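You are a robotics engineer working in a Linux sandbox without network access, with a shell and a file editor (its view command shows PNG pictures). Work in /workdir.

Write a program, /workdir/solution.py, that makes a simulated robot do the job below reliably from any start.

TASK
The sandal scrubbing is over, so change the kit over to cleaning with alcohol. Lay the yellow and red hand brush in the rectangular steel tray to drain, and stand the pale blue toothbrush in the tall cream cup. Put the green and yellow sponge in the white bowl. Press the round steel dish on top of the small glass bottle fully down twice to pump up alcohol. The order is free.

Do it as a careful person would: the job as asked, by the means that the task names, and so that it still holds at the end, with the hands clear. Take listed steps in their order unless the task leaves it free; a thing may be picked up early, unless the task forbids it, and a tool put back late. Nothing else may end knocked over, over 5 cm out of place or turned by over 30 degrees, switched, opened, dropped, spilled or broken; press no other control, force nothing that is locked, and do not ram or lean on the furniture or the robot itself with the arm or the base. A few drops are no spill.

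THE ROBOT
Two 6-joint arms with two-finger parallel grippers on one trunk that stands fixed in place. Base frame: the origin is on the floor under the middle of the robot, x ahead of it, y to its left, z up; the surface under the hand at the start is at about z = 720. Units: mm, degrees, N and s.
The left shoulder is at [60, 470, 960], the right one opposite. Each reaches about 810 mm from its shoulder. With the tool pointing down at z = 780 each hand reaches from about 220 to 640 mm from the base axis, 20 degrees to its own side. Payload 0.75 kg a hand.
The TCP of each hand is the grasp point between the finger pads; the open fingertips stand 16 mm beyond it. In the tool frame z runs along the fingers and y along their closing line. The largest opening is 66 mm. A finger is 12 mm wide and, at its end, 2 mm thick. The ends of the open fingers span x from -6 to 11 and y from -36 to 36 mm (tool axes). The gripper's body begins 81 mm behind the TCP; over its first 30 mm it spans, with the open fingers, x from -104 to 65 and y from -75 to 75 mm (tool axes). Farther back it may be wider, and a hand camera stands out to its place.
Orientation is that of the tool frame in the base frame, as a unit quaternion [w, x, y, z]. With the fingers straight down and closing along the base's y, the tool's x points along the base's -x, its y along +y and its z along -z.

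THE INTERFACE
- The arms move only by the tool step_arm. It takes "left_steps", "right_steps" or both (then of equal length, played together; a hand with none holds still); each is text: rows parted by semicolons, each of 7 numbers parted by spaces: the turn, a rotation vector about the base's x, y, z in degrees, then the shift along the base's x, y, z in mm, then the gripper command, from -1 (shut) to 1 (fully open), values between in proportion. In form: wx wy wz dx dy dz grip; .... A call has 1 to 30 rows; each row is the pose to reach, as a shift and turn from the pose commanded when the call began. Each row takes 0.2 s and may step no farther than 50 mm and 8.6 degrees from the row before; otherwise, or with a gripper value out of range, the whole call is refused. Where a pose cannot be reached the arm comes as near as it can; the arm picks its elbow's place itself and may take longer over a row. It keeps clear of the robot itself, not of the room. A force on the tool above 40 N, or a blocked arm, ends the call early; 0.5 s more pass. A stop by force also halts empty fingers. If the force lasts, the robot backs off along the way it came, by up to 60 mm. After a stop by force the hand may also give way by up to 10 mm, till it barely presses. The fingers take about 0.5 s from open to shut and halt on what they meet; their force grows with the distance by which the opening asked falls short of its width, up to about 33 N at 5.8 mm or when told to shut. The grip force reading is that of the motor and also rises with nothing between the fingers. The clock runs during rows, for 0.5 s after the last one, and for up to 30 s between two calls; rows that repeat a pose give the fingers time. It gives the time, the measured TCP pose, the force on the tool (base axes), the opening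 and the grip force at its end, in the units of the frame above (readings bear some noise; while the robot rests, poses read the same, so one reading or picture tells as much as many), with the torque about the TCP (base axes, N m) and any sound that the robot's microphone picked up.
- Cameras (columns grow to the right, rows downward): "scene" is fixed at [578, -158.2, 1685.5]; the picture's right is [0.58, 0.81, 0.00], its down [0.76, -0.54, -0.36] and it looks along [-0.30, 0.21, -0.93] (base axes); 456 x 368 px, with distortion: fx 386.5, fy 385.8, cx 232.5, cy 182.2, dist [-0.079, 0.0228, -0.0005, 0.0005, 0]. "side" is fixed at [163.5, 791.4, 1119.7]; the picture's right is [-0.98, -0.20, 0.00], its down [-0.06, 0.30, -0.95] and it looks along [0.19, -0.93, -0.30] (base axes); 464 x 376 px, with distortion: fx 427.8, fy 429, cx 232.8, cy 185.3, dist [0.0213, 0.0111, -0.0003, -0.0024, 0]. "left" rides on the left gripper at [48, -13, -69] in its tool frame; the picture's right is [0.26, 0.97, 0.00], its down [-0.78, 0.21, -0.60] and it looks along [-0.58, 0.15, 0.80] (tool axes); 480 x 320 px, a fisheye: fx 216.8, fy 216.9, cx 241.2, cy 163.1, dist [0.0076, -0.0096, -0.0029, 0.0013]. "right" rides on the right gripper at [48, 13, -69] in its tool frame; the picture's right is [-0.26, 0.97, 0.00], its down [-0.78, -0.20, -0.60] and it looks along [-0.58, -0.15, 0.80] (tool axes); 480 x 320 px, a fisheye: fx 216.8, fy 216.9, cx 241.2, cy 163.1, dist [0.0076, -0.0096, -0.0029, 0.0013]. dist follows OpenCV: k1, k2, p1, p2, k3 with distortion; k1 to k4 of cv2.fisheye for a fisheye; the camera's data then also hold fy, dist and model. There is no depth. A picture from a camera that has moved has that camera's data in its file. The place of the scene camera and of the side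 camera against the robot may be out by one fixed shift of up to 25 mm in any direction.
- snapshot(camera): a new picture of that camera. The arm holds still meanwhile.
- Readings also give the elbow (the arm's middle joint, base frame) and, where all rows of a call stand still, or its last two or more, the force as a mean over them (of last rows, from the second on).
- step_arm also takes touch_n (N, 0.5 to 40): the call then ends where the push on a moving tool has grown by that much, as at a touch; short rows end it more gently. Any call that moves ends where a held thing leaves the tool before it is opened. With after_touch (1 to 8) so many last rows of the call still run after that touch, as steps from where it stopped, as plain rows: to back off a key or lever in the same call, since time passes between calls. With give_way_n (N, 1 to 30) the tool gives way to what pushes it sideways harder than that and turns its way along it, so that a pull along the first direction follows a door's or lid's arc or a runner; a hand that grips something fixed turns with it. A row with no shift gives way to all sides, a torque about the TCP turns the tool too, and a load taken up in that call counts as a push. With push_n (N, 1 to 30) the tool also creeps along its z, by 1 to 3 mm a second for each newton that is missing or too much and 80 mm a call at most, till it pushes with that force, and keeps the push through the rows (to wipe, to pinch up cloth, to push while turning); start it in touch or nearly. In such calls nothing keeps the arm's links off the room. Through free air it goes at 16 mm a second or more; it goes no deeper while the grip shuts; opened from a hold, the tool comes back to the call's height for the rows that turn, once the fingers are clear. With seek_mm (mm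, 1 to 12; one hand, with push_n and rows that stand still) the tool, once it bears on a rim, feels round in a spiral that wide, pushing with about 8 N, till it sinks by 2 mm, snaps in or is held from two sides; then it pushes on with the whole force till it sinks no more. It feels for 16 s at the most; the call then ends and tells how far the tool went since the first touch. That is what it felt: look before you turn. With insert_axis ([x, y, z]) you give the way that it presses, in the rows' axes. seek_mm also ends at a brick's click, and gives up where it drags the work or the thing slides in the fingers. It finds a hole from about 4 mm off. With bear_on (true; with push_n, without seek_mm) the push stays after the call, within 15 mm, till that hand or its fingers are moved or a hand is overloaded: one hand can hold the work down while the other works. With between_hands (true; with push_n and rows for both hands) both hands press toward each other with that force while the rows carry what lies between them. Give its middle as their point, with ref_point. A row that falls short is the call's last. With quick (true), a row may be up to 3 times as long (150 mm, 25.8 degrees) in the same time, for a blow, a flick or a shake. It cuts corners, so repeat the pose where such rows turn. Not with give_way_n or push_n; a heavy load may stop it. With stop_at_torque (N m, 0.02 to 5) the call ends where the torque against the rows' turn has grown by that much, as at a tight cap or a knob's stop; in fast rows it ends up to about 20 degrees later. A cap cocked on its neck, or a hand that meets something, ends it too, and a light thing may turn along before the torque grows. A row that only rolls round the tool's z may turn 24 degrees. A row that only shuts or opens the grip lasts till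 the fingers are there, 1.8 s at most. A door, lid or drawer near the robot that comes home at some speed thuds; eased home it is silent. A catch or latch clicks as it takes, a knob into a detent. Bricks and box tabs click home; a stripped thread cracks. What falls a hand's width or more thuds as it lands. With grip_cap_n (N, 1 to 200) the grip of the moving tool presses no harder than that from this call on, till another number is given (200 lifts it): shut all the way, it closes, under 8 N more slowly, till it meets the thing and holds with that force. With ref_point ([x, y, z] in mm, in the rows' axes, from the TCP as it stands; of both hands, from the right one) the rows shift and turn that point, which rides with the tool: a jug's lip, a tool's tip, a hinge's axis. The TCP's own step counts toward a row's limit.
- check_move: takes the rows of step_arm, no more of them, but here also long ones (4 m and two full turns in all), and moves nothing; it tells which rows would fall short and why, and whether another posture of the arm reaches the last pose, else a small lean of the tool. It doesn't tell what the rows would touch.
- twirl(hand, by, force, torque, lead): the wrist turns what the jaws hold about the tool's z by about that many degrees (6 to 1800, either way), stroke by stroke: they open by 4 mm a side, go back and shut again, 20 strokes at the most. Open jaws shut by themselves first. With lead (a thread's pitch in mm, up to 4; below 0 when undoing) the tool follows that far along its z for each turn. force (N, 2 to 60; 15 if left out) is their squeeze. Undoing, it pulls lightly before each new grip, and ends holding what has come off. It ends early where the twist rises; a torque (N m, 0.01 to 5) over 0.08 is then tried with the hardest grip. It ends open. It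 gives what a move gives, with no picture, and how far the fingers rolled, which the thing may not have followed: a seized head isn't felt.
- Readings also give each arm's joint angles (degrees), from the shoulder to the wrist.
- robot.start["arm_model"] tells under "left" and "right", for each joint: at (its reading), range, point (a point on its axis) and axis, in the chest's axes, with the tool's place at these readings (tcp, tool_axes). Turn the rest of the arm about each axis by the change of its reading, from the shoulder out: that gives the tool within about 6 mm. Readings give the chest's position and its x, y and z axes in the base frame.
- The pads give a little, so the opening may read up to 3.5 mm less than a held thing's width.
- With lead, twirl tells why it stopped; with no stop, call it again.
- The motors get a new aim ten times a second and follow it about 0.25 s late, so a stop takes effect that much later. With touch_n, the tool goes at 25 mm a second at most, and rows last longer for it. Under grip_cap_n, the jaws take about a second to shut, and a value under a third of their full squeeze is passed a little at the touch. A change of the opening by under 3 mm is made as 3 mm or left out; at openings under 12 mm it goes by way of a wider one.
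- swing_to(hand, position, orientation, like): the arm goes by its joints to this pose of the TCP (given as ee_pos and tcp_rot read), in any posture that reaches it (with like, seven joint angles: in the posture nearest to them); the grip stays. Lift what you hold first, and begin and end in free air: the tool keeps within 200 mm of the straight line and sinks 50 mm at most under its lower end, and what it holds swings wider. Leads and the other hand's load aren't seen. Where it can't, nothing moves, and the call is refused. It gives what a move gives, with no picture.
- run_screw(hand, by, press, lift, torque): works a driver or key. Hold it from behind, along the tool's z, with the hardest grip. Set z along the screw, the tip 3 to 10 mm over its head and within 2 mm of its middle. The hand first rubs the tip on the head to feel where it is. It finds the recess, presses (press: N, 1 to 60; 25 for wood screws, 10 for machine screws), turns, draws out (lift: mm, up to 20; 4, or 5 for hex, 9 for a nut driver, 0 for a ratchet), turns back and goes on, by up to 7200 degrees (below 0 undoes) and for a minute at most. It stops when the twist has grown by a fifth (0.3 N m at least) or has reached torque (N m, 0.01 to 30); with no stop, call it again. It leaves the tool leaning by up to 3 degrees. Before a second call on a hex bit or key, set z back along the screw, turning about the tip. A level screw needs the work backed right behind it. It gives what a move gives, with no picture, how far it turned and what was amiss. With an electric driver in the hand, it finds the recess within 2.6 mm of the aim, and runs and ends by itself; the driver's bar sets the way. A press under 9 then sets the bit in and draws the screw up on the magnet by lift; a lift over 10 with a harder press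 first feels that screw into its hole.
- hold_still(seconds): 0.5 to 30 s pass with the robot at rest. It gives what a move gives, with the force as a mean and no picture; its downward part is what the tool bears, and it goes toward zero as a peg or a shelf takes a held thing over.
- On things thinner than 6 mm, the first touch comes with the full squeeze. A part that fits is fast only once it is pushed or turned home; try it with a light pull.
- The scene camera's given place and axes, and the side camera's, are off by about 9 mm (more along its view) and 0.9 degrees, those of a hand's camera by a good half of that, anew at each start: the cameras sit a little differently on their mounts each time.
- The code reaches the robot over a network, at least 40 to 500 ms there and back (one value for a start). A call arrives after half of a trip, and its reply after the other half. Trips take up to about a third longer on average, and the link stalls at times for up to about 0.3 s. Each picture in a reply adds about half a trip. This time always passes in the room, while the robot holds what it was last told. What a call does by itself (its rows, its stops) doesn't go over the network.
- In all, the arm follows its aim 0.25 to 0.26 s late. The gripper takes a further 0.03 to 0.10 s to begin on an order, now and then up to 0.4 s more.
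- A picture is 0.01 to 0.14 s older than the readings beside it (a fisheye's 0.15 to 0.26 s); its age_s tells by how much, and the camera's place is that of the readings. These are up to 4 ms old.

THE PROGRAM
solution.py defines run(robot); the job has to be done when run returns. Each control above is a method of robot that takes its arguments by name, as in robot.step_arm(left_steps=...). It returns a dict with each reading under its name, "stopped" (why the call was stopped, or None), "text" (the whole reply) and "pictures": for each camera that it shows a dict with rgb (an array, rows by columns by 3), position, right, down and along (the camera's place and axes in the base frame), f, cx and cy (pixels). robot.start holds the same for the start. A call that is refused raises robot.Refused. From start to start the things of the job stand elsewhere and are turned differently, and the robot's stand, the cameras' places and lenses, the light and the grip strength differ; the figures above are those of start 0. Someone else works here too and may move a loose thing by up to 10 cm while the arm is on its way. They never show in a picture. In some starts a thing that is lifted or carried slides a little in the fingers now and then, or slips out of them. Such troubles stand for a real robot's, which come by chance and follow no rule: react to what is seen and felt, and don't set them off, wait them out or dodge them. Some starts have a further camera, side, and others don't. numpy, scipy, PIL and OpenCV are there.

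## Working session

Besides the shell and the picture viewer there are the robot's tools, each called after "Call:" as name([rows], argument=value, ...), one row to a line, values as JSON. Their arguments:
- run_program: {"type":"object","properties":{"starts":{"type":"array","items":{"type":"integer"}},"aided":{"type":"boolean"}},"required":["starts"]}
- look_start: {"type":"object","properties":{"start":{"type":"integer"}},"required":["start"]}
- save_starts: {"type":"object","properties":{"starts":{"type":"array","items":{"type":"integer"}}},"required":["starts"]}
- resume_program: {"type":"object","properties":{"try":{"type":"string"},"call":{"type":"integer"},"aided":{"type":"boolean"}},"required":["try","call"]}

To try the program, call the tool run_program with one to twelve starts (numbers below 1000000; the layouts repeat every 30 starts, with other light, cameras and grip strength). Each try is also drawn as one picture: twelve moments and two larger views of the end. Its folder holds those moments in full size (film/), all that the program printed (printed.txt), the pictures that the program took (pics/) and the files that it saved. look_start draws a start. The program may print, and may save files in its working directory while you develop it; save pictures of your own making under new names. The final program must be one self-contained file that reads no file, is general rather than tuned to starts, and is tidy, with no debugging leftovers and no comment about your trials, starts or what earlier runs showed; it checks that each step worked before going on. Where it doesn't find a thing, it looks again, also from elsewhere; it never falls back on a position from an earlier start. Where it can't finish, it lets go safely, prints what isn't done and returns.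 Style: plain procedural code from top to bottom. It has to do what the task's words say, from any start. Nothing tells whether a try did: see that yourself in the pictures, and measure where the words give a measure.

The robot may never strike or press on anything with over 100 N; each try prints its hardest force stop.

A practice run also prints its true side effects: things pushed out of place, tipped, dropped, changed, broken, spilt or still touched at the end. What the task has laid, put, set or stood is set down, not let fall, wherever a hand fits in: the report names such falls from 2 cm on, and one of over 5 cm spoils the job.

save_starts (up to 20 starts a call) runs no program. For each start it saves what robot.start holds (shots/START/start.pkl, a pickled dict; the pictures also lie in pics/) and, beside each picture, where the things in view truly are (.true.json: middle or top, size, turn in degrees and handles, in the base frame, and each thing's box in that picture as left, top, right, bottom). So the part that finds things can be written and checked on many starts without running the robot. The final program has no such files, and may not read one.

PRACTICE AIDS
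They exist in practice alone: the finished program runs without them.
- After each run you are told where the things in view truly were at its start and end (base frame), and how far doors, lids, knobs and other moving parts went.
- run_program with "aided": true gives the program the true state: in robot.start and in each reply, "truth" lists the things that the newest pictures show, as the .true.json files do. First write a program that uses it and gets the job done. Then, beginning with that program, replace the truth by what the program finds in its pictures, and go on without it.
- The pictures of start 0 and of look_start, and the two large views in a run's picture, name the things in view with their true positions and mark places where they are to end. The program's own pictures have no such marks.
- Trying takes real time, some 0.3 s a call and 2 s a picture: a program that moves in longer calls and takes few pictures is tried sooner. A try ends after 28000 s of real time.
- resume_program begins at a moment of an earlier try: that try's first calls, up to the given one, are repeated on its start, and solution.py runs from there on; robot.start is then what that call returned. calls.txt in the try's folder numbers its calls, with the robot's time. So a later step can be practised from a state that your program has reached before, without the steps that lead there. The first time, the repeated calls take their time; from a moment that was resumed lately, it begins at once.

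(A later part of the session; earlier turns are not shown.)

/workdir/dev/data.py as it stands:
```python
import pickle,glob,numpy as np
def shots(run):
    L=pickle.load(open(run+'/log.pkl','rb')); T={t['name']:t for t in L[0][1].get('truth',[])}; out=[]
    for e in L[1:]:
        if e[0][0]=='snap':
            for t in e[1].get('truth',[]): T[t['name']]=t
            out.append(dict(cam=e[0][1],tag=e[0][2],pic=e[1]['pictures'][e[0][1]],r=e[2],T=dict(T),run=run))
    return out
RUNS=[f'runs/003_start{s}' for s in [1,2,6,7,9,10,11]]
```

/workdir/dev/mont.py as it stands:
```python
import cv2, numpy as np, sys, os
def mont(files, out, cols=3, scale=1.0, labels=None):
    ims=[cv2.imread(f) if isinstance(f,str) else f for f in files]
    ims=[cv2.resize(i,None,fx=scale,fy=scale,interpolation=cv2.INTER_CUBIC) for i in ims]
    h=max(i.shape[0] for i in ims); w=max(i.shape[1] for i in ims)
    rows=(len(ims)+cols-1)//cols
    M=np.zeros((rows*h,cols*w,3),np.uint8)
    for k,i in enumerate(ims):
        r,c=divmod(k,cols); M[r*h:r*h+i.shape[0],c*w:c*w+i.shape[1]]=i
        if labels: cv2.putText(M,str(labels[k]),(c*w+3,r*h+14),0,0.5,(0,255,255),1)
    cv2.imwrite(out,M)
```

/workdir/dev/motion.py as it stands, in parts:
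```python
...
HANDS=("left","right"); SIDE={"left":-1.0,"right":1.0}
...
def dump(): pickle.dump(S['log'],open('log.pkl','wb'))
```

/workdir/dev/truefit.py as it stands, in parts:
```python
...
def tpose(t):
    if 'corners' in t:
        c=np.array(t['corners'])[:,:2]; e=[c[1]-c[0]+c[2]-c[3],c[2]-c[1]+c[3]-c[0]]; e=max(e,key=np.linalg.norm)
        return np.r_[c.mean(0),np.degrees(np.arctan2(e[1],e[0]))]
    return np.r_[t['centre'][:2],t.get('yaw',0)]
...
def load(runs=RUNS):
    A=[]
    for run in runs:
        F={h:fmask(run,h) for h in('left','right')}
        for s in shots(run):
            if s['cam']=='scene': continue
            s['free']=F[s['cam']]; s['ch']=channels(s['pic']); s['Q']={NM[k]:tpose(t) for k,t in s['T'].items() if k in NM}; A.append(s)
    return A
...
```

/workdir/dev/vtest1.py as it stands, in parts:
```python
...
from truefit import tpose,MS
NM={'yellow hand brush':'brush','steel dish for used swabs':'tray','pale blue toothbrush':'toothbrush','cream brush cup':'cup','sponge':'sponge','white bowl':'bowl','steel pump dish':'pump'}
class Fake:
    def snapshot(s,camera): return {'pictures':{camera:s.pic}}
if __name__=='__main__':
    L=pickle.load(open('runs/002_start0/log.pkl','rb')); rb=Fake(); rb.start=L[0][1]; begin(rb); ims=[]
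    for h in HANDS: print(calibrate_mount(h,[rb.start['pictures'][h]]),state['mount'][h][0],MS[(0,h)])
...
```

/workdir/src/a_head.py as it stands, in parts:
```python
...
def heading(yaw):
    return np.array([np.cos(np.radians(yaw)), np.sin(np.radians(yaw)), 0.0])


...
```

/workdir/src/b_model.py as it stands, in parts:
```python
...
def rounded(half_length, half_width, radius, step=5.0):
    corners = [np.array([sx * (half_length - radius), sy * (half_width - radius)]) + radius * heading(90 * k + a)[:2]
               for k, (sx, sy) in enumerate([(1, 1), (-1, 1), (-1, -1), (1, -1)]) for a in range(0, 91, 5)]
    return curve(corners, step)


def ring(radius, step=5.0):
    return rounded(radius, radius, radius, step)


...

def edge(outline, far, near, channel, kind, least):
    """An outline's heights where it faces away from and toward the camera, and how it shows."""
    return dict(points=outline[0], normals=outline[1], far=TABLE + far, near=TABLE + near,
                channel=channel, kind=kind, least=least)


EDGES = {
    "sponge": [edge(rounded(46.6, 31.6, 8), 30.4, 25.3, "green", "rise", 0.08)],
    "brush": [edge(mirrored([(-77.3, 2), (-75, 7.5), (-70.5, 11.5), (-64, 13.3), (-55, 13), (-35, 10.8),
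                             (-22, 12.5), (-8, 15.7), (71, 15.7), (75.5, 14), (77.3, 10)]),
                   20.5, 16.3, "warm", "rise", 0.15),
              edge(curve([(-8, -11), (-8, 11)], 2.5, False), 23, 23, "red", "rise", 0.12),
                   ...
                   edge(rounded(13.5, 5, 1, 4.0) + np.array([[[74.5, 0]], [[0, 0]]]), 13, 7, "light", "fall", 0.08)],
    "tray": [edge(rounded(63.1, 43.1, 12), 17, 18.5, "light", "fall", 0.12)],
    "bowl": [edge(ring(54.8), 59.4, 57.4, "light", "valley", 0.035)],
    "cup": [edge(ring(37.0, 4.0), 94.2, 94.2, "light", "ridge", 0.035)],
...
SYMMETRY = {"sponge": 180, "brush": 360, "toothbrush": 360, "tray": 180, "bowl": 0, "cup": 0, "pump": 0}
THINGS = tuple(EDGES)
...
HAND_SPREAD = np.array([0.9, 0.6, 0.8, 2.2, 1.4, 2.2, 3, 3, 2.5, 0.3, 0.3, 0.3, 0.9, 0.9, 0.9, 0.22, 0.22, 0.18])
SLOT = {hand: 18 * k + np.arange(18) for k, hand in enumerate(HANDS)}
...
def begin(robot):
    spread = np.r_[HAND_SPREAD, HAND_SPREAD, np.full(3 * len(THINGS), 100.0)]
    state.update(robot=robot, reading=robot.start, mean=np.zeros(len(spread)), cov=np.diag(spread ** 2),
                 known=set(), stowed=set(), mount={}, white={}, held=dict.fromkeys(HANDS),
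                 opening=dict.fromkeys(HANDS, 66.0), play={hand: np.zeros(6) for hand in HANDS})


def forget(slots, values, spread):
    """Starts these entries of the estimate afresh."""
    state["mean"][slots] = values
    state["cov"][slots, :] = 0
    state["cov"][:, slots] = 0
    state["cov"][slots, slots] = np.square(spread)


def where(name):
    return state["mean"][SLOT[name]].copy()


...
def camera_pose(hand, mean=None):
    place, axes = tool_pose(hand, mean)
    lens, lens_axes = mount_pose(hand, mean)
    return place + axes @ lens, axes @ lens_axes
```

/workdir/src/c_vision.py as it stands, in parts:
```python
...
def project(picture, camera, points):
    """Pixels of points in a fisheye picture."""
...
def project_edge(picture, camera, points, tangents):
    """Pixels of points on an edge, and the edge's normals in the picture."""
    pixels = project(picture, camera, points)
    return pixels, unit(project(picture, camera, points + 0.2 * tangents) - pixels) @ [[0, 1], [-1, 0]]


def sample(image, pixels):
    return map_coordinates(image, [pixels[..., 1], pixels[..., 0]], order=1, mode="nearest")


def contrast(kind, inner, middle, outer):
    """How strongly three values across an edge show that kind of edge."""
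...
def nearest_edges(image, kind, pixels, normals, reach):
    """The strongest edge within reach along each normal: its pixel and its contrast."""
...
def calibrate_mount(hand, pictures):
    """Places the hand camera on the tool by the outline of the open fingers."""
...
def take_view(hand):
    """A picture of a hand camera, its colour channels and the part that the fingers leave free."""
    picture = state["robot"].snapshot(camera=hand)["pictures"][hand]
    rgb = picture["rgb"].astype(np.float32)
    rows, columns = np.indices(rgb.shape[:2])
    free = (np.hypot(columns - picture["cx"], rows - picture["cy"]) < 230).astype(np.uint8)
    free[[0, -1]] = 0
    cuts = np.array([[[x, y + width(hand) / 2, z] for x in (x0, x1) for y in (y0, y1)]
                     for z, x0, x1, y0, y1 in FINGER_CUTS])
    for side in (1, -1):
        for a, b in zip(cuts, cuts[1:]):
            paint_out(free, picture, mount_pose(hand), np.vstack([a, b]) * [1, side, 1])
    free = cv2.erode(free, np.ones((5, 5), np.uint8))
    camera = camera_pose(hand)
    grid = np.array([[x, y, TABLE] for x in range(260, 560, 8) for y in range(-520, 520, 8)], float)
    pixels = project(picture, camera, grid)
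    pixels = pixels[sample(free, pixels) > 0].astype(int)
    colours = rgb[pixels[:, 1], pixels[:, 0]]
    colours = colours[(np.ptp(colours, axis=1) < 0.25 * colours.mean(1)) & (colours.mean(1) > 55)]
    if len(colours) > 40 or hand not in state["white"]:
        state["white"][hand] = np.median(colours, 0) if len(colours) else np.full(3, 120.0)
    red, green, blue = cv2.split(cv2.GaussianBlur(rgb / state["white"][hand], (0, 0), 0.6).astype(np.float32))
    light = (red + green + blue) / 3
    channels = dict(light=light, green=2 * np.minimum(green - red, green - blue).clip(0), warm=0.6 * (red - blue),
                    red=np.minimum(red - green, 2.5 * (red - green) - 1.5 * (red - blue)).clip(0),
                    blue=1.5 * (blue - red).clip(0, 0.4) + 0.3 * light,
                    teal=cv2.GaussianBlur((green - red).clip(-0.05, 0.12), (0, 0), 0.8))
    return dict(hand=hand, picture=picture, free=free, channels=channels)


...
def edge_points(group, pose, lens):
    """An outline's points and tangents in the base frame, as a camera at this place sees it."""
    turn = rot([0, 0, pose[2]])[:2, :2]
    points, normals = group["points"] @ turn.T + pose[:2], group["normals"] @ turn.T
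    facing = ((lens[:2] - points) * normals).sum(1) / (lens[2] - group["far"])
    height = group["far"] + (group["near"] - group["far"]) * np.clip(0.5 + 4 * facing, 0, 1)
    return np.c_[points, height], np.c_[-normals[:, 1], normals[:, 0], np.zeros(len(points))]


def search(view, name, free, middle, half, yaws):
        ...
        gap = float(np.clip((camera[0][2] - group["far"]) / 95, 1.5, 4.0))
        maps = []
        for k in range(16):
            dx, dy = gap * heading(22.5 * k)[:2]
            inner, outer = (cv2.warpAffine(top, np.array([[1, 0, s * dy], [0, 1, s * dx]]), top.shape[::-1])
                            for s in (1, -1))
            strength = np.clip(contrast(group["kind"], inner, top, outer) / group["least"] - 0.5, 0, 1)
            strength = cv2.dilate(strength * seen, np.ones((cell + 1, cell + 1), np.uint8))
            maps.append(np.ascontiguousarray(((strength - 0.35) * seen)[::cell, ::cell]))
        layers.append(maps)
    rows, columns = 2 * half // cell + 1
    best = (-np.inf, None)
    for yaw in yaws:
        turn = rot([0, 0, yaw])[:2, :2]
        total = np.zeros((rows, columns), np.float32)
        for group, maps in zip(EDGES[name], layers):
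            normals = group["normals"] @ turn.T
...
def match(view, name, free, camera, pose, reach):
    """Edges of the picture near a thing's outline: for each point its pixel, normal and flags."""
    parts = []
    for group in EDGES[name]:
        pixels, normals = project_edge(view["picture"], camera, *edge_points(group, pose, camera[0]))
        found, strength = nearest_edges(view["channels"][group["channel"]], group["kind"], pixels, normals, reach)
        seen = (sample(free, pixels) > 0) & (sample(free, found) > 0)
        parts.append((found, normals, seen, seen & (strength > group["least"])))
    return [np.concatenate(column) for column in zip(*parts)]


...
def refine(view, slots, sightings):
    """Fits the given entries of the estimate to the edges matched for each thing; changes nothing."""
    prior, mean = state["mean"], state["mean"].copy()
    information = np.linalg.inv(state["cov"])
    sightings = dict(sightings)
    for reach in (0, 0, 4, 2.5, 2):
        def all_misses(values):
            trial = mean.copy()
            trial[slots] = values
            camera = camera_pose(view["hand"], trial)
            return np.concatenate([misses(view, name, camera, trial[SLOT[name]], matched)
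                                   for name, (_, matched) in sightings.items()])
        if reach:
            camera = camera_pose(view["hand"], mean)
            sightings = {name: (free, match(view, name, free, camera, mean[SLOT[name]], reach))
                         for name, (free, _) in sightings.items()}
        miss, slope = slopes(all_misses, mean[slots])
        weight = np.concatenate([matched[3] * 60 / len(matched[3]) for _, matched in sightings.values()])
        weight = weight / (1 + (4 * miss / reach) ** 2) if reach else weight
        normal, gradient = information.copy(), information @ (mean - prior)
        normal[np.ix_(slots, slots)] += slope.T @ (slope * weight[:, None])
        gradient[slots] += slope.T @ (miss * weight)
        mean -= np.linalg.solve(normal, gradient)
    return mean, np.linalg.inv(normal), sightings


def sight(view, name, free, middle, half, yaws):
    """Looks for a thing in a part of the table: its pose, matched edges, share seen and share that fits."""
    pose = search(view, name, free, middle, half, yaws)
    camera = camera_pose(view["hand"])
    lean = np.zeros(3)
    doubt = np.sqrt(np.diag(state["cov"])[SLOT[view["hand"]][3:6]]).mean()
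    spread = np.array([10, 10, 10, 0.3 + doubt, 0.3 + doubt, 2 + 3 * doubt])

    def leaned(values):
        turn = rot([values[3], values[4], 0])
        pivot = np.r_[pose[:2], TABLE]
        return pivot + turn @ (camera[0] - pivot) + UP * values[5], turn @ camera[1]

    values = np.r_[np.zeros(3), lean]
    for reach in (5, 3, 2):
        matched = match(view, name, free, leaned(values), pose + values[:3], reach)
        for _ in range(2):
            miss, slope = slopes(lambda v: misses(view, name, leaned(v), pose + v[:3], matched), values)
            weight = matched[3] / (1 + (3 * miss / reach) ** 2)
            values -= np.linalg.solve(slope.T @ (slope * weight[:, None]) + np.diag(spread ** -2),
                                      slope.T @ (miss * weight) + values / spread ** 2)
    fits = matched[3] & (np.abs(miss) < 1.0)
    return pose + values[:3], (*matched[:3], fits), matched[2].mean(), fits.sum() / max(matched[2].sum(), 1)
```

View /workdir/view/b.png

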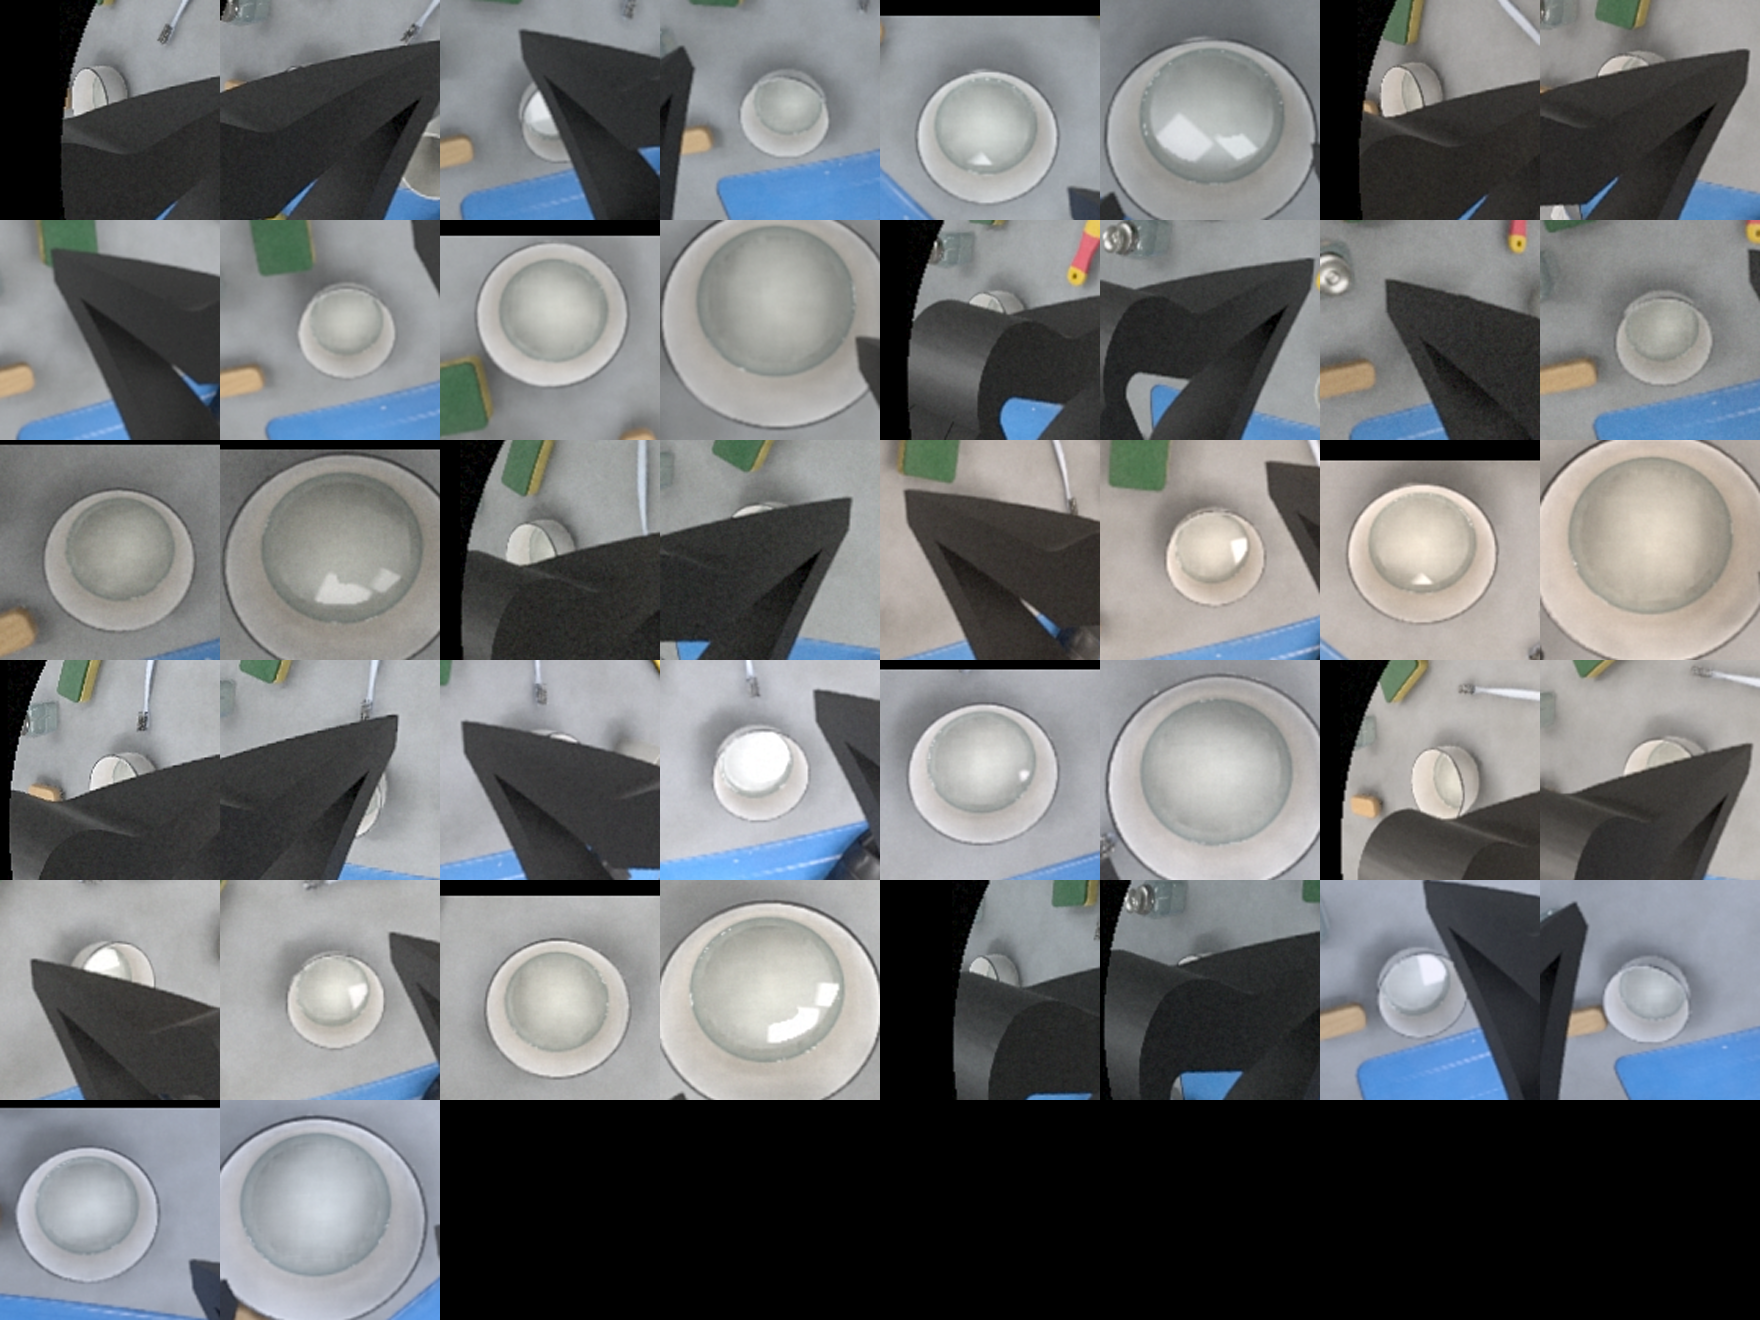

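View /workdir/view/a.png

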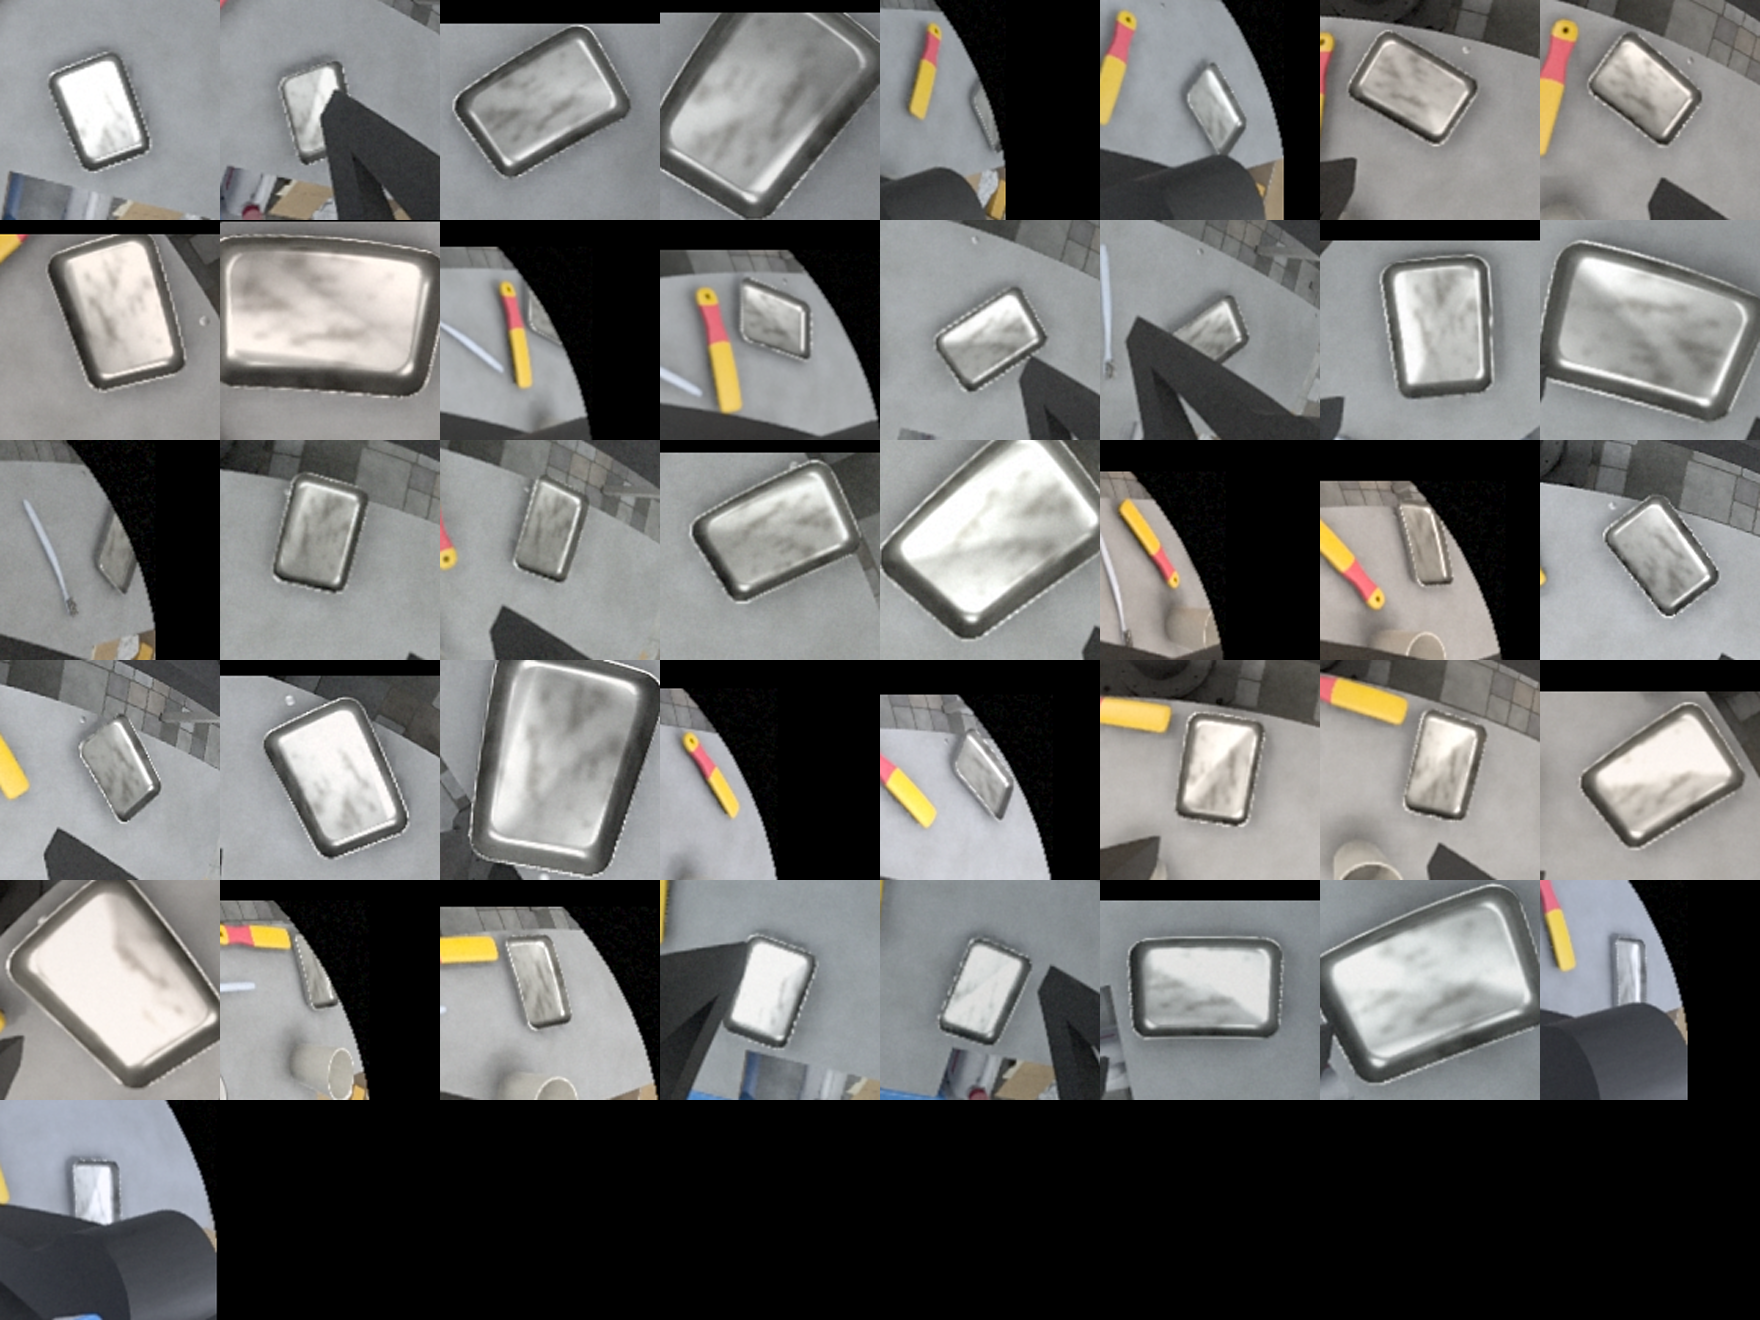

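```bash
cd /workdir && cat > dev/scan.py <<'EOF'
import sys; sys.path.insert(0,'dev')
from vtest1 import *
inv={v:k for k,v in NM.items()}
V={n:[] for n in THINGS}
for run in RUNS:
    L=pickle.load(open(run+'/log.pkl','rb')); rb=Fake(); rb.start=L[0][1]; begin(rb); SH=shots(run)
    for h in HANDS: calibrate_mount(h,[rb.start['pictures'][h]])
    for s in SH:
        if s['cam']=='scene' or s['tag'] not in NM: continue
        n=NM[s['tag']]
        if n not in ('bowl','tray','pump'): continue
        state['reading']=s['r']; rb.pic=s['pic']; v=take_view(s['cam']); t=tpose(s['T'][s['tag']])
        p,m,seen,fit=sight(v,n,v['free'],t[:2],(30,30),[t[2]+d for d in (-8,-4,0,4,8)] if SYMMETRY[n] else [0])
        forget(SLOT[n],p,[100]*3); forget(SLOT[s['cam']],0,HAND_SPREAD)
        mean,cov,_=refine(v,np.r_[SLOT[s['cam']],SLOT[n]],{n:(v['free'],m)})
        V[n].append((v,camera_pose(s['cam'],mean),mean[SLOT[n]],seen,fit))
for n in ('bowl','tray','pump'): print(n,np.array([x[3:] for x in V[n]]).T)
def score(n,g):
    out=[]
    for v,cam,p,_,_ in V[n]:
        px,nn=project_edge(v['picture'],cam,*edge_points(g,p,cam[0])); im=v['channels'][g['channel']]
        a=nn*(2.0 if g['kind'] in('ridge','valley') else 1.25)
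        c=contrast(g['kind'],sample(im,px-a),sample(im,px),sample(im,px+a))[sample(v['free'],px)>0]
        out.append(np.median(c) if len(c) else 0)
    return np.array(out)
def scan(n,mk,As,Zs):
    S=[(np.mean(score(n,mk(a,z))),a,z) for a in As for z in Zs]; S.sort(reverse=True)
    print(n,np.round(S[:3],3).tolist(),np.round(score(n,mk(*S[0][1:])),3).tolist())
scan('bowl',lambda r,z:edge(ring(r),z,z,'teal','rise',0),np.arange(38,54,1),np.arange(4,50,3))
scan('bowl',lambda r,z:edge(ring(r),z,z,'light','fall',0),np.arange(38,52,1),np.arange(4,50,3))
scan('bowl',lambda r,z:edge(ring(r),z,z,'light','rise',0),np.arange(52,57,.5),np.arange(55,62,1))
scan('tray',lambda d,z:edge(rounded(65-d,45-d,7),z,z,'light','rise',0),np.arange(6,18,1),np.arange(0,10,2))
scan('pump',lambda r,z:edge(ring(r,1.5),z,z,'light','valley',0),np.arange(4,8,.3),np.arange(92,103,1))
scan('pump',lambda r,z:edge(ring(r,3),z,z,'teal','fall',0),np.arange(17,25,.5),np.arange(66,95,2))
scan('pump',lambda r,z:edge(ring(r,3),z,z,'light','rise',0),np.arange(17,25,.5),np.arange(66,95,2))
scan('pump',lambda r,z:edge(ring(r,3),z,z,'light','any',0),np.arange(14,18,.3),np.arange(92,103,1))
EOF
python3 dev/scan.py
```

```text
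bowl [[1.   0.94 0.96 0.9  1.   0.96 1.   0.93 1.   0.97 1.   1.   1.   0.93]
 [0.84 0.94 0.79 0.94 0.99 1.   0.81 1.   0.86 1.   0.88 1.   0.8  0.94]]
tray [[0.96 0.79 0.91 0.99 1.   0.96 1.   1.   1.   0.86 1.   1.   1.   0.96]
 [1.   1.   1.   0.99 1.   0.99 0.96 0.99 0.99 0.99 0.98 1.   1.   0.97]]
pump [[1.   1.   1.   1.   1.   1.   1.   1.   1.   1.   1.   1.   1.   1.  ]
 [0.64 0.39 0.48 0.44 0.59 0.32 0.52 0.48 0.65 0.36 0.59 0.36 0.59 0.4 ]]
bowl [[0.046, 45.0, 16.0], [0.046, 45.0, 19.0], [0.045, 46.0, 16.0]] [0.04600000008940697, 0.05000000074505806, 0.03999999910593033, 0.04399999976158142, 0.04600000008940697, 0.052000001072883606, 0.03999999910593033, 0.04699999839067459, 0.04399999976158142, 0.05000000074505806, 0.041999999433755875, 0.04699999839067459, 0.04100000113248825, 0.05700000002980232]
bowl [[0.203, 45.0, 19.0], [0.202, 46.0, 16.0], [0.199, 45.0, 16.0]] [0.20900000631809235, 0.20499999821186066, 0.19099999964237213, 0.18700000643730164, 0.24199999868869781, 0.20399999618530273, 0.19200000166893005, 0.21799999475479126, 0.19499999284744263, 0.20399999618530273, 0.21799999475479126, 0.20600000023841858, 0.1720000058412552, 0.1979999989271164]
bowl [[0.56, 53.0, 60.0], [0.559, 53.5, 59.0], [0.557, 53.5, 58.0]] [0.5230000019073486, 0.5519999861717224, 0.5419999957084656, 0.5590000152587891, 0.5920000076293945, 0.5799999833106995, 0.5109999775886536, 0.5519999861717224, 0.5569999814033508, 0.5929999947547913, 0.550000011920929, 0.5529999732971191, 0.5680000185966492, 0.6039999723434448]
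tray [[0.582, 9.0, 8.0], [0.543, 9.0, 6.0], [0.506, 10.0, 8.0]] [0.5320000052452087, 0.3009999990463257, 0.9110000133514404, 0.44999998807907104, 0.6769999861717224, 0.6790000200271606, 0.5350000262260437, 0.4970000088214874, 0.8149999976158142, 0.3869999945163727, 0.6050000190734863, 0.6150000095367432, 0.6800000071525574, 0.4699999988079071]
pump [[0.073, 5.8, 97.0], [0.066, 5.5, 97.0], [0.061, 5.8, 98.0]] [0.24699999392032623, 0.05299999937415123, 0.15800000727176666, 0.11800000071525574, 0.16599999368190765, 0.029999999329447746, -0.1589999943971634, 0.0989999994635582, 0.0729999989271164, -0.07000000029802322, 0.06599999964237213, 0.004999999888241291, 0.20000000298023224, 0.03999999910593033]
pump [[0.034, 21.0, 72.0], [0.033, 20.5, 70.0], [0.033, 21.0, 70.0]] [0.041999999433755875, 0.02800000086426735, 0.03999999910593033, 0.029999999329447746, 0.03999999910593033, 0.02800000086426735, 0.04399999976158142, 0.03700000047683716, 0.03700000047683716, 0.02500000037252903, 0.04500000178813934, 0.017999999225139618, 0.035999998450279236, 0.019999999552965164]
pump [[0.247, 18.5, 84.0], [0.244, 19.0, 86.0], [0.243, 18.5, 82.0]] [0.453000009059906, 0.1589999943971634, 0.2529999911785126, 0.1289999932050705, 0.27799999713897705, 0.08900000154972076, 0.2290000021457672, 0.1289999932050705, 0.3840000033378601, 0.17800000309944153, 0.2720000147819519, 0.32600000500679016, 0.3790000081062317, 0.19599999487400055]
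pump [[0.238, 15.8, 94.0], [0.236, 15.8, 93.0], [0.233, 15.8, 92.0]] [0.4320000112056732, 0.17800000309944153, 0.16200000047683716, 0.21299999952316284, 0.20499999821186066, 0.15299999713897705, 0.1979999989271164, 0.11699999868869781, 0.4269999861717224, 0.1850000023841858, 0.20499999821186066, 0.22300000488758087, 0.44200000166893005, 0.19099999964237213]
```

```bash
cd /workdir && python3 - <<'EOF'
s=open('src/b_model.py').read()
s=s.replace('''def edge(outline, far, near, channel, kind, least):
    """An outline's heights where it faces away from and toward the camera, and how it shows."""
    return dict(points=outline[0], normals=outline[1], far=TABLE + far, near=TABLE + near,
                channel=channel, kind=kind, least=least)
''','''def edge(outline, far, near, channel, kind, least, slants=(-9.0, 9.0)):
    """An outline: its heights where it faces away from and toward the camera, how it shows,
    and between which slants of the line of sight the thing itself does not hide it."""
    return dict(points=outline[0], normals=outline[1], far=TABLE + far, near=TABLE + near,
                channel=channel, kind=kind, least=least, slants=slants)
''')
s=s.replace('''    "tray": [edge(rounded(63.1, 43.1, 12), 17, 18.5, "light", "fall", 0.12)],
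    "bowl": [edge(ring(54.8), 59.4, 57.4, "light", "valley", 0.035)],''','''    "tray": [edge(rounded(63.1, 43.1, 12), 17, 18.5, "light", "fall", 0.12),
             edge(rounded(56, 36, 7, 8.0), 8, 8, "light", "rise", 0.12, (-9, 0.4))],
    "bowl": [edge(ring(54.8, 8.0), 59.4, 57.4, "light", "valley", 0.025),
             edge(ring(53.4, 8.0), 59, 59, "light", "rise", 0.12, (-9, 0.25)),
             edge(ring(45.3, 8.0), 17.5, 17.5, "teal", "rise", 0.015, (-9, 0.1))],''')
open('src/b_model.py','w').write(s)
s=open('src/c_vision.py').read()
s=s.replace('''    """An outline's points and tangents in the base frame, as a camera at this place sees it."""''','''    """An outline's points and tangents in the base frame, and which of them show to a camera at this place."""''')
s=s.replace('''    facing = ((lens[:2] - points) * normals).sum(1) / (lens[2] - group["far"])
    height = group["far"] + (group["near"] - group["far"]) * np.clip(0.5 + 4 * facing, 0, 1)
    return np.c_[points, height], np.c_[-normals[:, 1], normals[:, 0], np.zeros(len(points))]
''','''    slant = ((lens[:2] - points) * normals).sum(1) / (lens[2] - group["far"])
    height = group["far"] + (group["near"] - group["far"]) * np.clip(0.5 + 4 * slant, 0, 1)
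    return (np.c_[points, height], np.c_[-normals[:, 1], normals[:, 0], np.zeros(len(points))],
            (slant > group["slants"][0]) & (slant < group["slants"][1]))
''')
s=s.replace('''        pixels, normals = project_edge(view["picture"], camera, *edge_points(group, pose, camera[0]))
        found, strength = nearest_edges(view["channels"][group["channel"]], group["kind"], pixels, normals, reach)
        seen = (sample(free, pixels) > 0) & (sample(free, found) > 0)
        parts.append((found, normals, seen, seen & (strength > group["least"])))''','''        points, tangents, shown = edge_points(group, pose, camera[0])
        pixels, normals = project_edge(view["picture"], camera, points, tangents)
        found, strength = nearest_edges(view["channels"][group["channel"]], group["kind"], pixels, normals, reach)
        seen = shown & (sample(free, pixels) > 0) & (sample(free, found) > 0)
        parts.append((found, normals, shown, seen, seen & (strength > group["least"])))''')
s=s.replace('''matched[3] * 60 / len(matched[3])''','''matched[4] * 60 / len(matched[4])''')
s=s.replace('''            weight = matched[3] / (1 + (3 * miss / reach) ** 2)''','''            weight = matched[4] / (1 + (3 * miss / reach) ** 2)''')
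s=s.replace('''    fits = matched[3] & (np.abs(miss) < 1.0)
    return pose + values[:3], (*matched[:3], fits), matched[2].mean(), fits.sum() / max(matched[2].sum(), 1)''','''    shown, seen, fits = matched[2], matched[3], matched[4] & (np.abs(miss) < 1.0)
    return pose + values[:3], (*matched[:4], fits), seen.sum() / shown.sum(), fits.sum() / max(seen.sum(), 1)''')
s=s.replace('''            maps.append(np.ascontiguousarray(((strength - 0.35) * seen)[::cell, ::cell]))''','''            slant = (camera[0] - plane) @ heading(22.5 * k) / (camera[0][2] - group["far"])
            shown = (slant > group["slants"][0]) & (slant < group["slants"][1])
            maps.append(np.ascontiguousarray(((strength - 0.35) * seen * shown)[::cell, ::cell]))''')
open('src/c_vision.py','w').write(s)
s=open('dev/scan.py').read()
s=s.replace("*edge_points(g,p,cam[0]))","*edge_points(g,p,cam[0])[:2])")
open('dev/scan.py','w').write(s)
EOF
cat > dev/pumpv.py <<'EOF'
import sys; sys.path.insert(0,'dev')
from vtest1 import *
inv={v:k for k,v in NM.items()}
V=[]
for run in RUNS:
    L=pickle.load(open(run+'/log.pkl','rb')); rb=Fake(); rb.start=L[0][1]; begin(rb); SH=shots(run)
    for h in HANDS: calibrate_mount(h,[rb.start['pictures'][h]])
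    h='right'
    for s in SH:
        if s['cam']!=h: continue
        state['reading']=s['r']; rb.pic=s['pic']; v=take_view(h); forget(SLOT[h][12:],0,HAND_SPREAD[12:]); sg={}
        for n in THINGS:
            t=tpose(s['T'][inv[n]]); forget(SLOT[n],t,[.5,.5,.5])
            if n=='pump': continue
            p,m,seen,fit=sight(v,n,v['free'],t[:2],(30,30),[t[2]+d for d in (-8,-4,0,4,8)] if SYMMETRY[n] else [0])
            if seen>.5 and fit>.7: sg[n]=(v['free'],m)
        if sg: state['mean'],state['cov'],_=refine(v,np.concatenate([SLOT[h]]+[SLOT[n] for n in sg]),sg)
        if s['tag']=='steel pump dish': V.append((v,camera_pose(h),where('pump')))
pickle.dump(V,open('dev/pumpv.pkl','wb'))
ims=[]
for v,cam,p in V:
    im=cv2.resize((255*(v['picture']['rgb']/255.)**.8).astype(np.uint8)[...,::-1],None,fx=4,fy=4,interpolation=cv2.INTER_CUBIC)
    for g in EDGES['pump']:
        for u in project(v['picture'],cam,edge_points(g,p,cam[0])[0]): cv2.circle(im,tuple((u*4+1.5).round().astype(int)),1,(0,0,255),-1)
    u=(project(v['picture'],cam,np.r_[p[:2],810])*4).astype(int); im=cv2.copyMakeBorder(im,400,400,400,400,0)
    ims.append(im[u[1]+220:u[1]+580,u[0]+220:u[0]+580])
mont(ims,'view/a.png',5,1)
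EOF
python3 dev/pumpv.py
```

```text
(no output)
```

View /workdir/view/a.png

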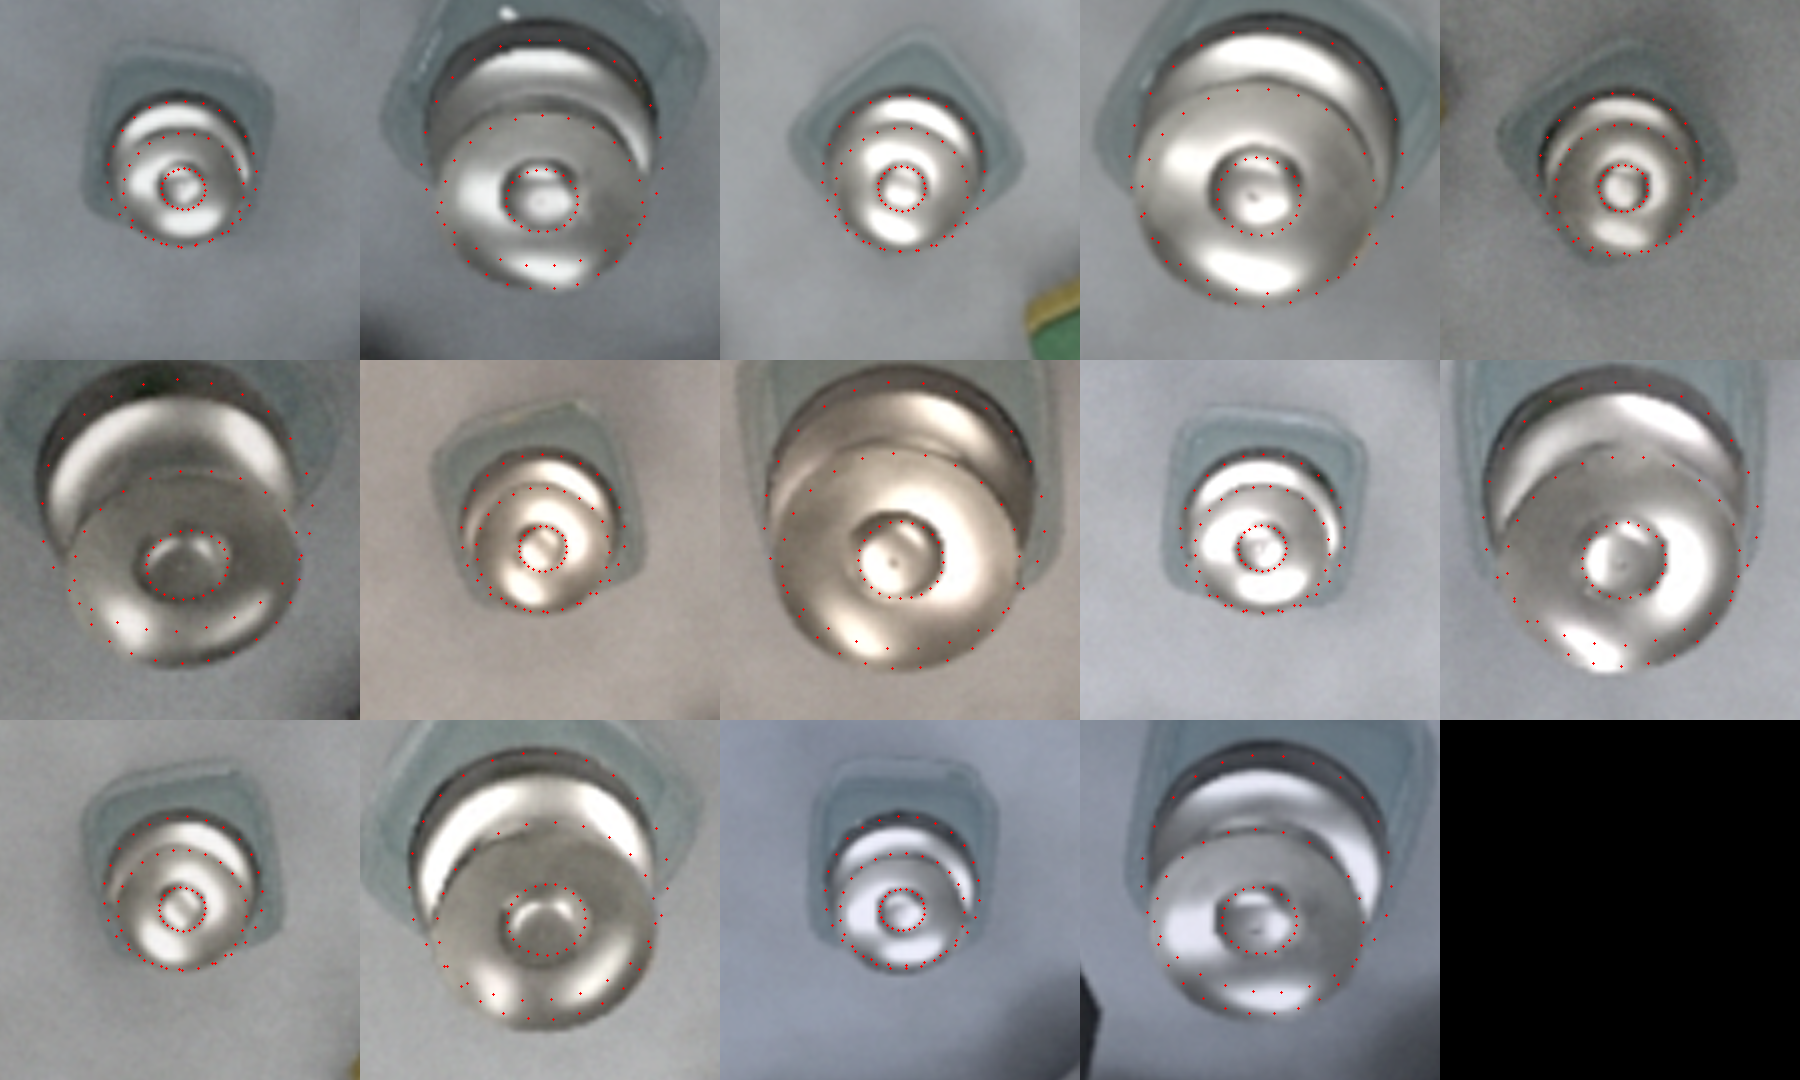

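```bash
cd /workdir && cat > dev/scan2.py <<'EOF'
import sys; sys.path.insert(0,'dev')
from vtest1 import *
V=pickle.load(open('dev/pumpv.pkl','rb'))
def con(g,v,cam,p):
    P,T,sh=edge_points(g,p,cam[0]); px,nn=project_edge(v['picture'],cam,P,T); im=v['channels'][g['channel']]
    a=nn*(2.0 if g['kind'] in('ridge','valley') else 1.25)
    return contrast(g['kind'],sample(im,px-a),sample(im,px),sample(im,px+a))[sh]
mk={'nip':(lambda r,z:edge(ring(r,1.5),z,z,'light','valley',.06),np.arange(5,7.5,.2),np.arange(92,103,1)),
'dish':(lambda r,z:edge(ring(r,3),z,z,'light','any',.1,(-9,0.05)),np.arange(15,18,.2),np.arange(92,103,1)),
'dishn':(lambda r,z:edge(ring(r,3),z,z,'light','valley',.05,(0.0,9)),np.arange(15,18,.2),np.arange(92,103,1)),
'col':(lambda r,z:edge(ring(r,3),z,z,'light','rise',.2,(0,9)),np.arange(17,23,.4),np.arange(76,92,1)),
'teal':(lambda r,z:edge(ring(r,3),z,z,'teal','fall',.04,(-0.05,9)),np.arange(18,24,.4),np.arange(62,88,2))}
cur={'nip':(6.2,96),'dish':(16.6,97),'dishn':(16.6,97),'col':(19.5,83),'teal':(21,72)}
off=[np.zeros(3) for _ in V]
sc=lambda g,v,cam,p:np.clip(con(g,v,cam,p)/g['least'],-.5,1.5).mean()
for it in range(3):
    G=[mk[k][0](*cur[k]) for k in mk]
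    for i,(v,cam,p) in enumerate(V):
        C=[np.array([x,y,0]) for x in np.arange(-2,2.1,.4) for y in np.arange(-2,2.1,.4)]
        off[i]=max(C,key=lambda o:sum(sc(g,v,cam,p+o) for g in G))
    for k,(f,A,Z) in mk.items():
        S=[]
        for a in A:
            for z in Z:
                g=f(a,z); S.append((np.mean([sc(g,v,cam,p+o) for (v,cam,p),o in zip(V,off)]),a,z))
        cur[k]=max(S)[1:]
        if it==2: g=f(*cur[k]); print(k,np.round(max(S),2),np.array([np.median(con(g,v,cam,p+o)) for (v,cam,p),o in zip(V,off)]))
print(np.array(off)[:,:2].T)
EOF
python3 dev/scan2.py
```

```text
nip [ 0.82  5.8  95.  ] [ 0.11  0.08  0.2   0.12  0.2   0.03  0.13  0.13  0.14  0.04  0.23 -0.01  0.18  0.  ]
dish [ 1.14 16.4  99.  ] [0.16 0.14 0.12 0.15 0.11 0.25 0.19 0.26 0.2  0.16 0.12 0.26 0.2  0.14]
dishn [ 0.54 15.   92.  ] [ 0.07  0.07  0.1   0.08  0.06  0.02  0.07 -0.1   0.05 -0.04  0.08 -0.    0.02  0.01]
col [ 1.42 18.6  76.  ] [0.79 0.45 0.67 0.74 0.63 0.83 0.65 0.3  0.59 0.4  0.73 0.68 0.7  0.68]
teal [ 1.12 21.6  66.  ] [0.04 0.04 0.04 0.04 0.05 0.04 0.05 0.05 0.04 0.04 0.05 0.04 0.04 0.04]
[[-0.  -0.  -0.  -0.4 -0.4 -0.4  0.8  0.8  0.4 -0.4  0.8  0.8  1.6  1.2]
 [-0.4 -0.4  0.4 -0.8 -0.4 -0.8  0.4 -0.  -0.   0.4  0.4 -2.   0.4 -0. ]]
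```

```bash
cd /workdir && python3 - <<'EOF'
s=open('dev/scan2.py').read()
s=s.replace("'dishn':(lambda r,z:edge(ring(r,3),z,z,'light','valley',.05,(0.0,9)),np.arange(15,18,.2),np.arange(92,103,1))","'dishn':(lambda r,z:edge(ring(r,1.5),z,z,'light','fall',.2),np.arange(5,8,.2),np.arange(92,103,1))")
s=s.replace("'dishn':(16.6,97)","'dishn':(6.8,96)").replace("np.arange(76,92,1)","np.arange(70,90,1)").replace("np.arange(62,88,2)","np.arange(56,80,2)").replace("'rise',.2,(0,9)","'rise',.5,(0,9)")
open('dev/scan2.py','w').write(s)
EOF
python3 dev/scan2.py
```

```text
nip [ 0.87  6.   96.  ] [0.18 0.11 0.19 0.12 0.17 0.03 0.16 0.07 0.16 0.04 0.19 0.01 0.19 0.05]
dish [  1.14  16.2  100.  ] [0.14 0.15 0.11 0.15 0.12 0.28 0.18 0.26 0.2  0.15 0.12 0.28 0.2  0.14]
dishn [ 0.86  7.2  96.  ] [0.4  0.22 0.42 0.36 0.48 0.11 0.37 0.52 0.21 0.07 0.41 0.1  0.38 0.12]
col [ 1.13 19.   79.  ] [0.74 0.44 0.74 0.63 0.62 1.11 0.62 0.23 0.71 0.44 0.75 0.8  0.76 0.63]
teal [ 1.12 21.6  68.  ] [0.05 0.04 0.04 0.04 0.05 0.04 0.05 0.05 0.04 0.04 0.05 0.04 0.04 0.04]
[[-0.4 -0.8 -0.  -0.  -0.4 -0.4  1.2  0.8 -0.  -0.8  0.8  0.8  1.2  0.4]
 [-0.  -0.  -0.  -0.4 -0.  -0.4 -0.  -0.4 -0.   0.4 -0.  -1.6  0.4 -0. ]]
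```

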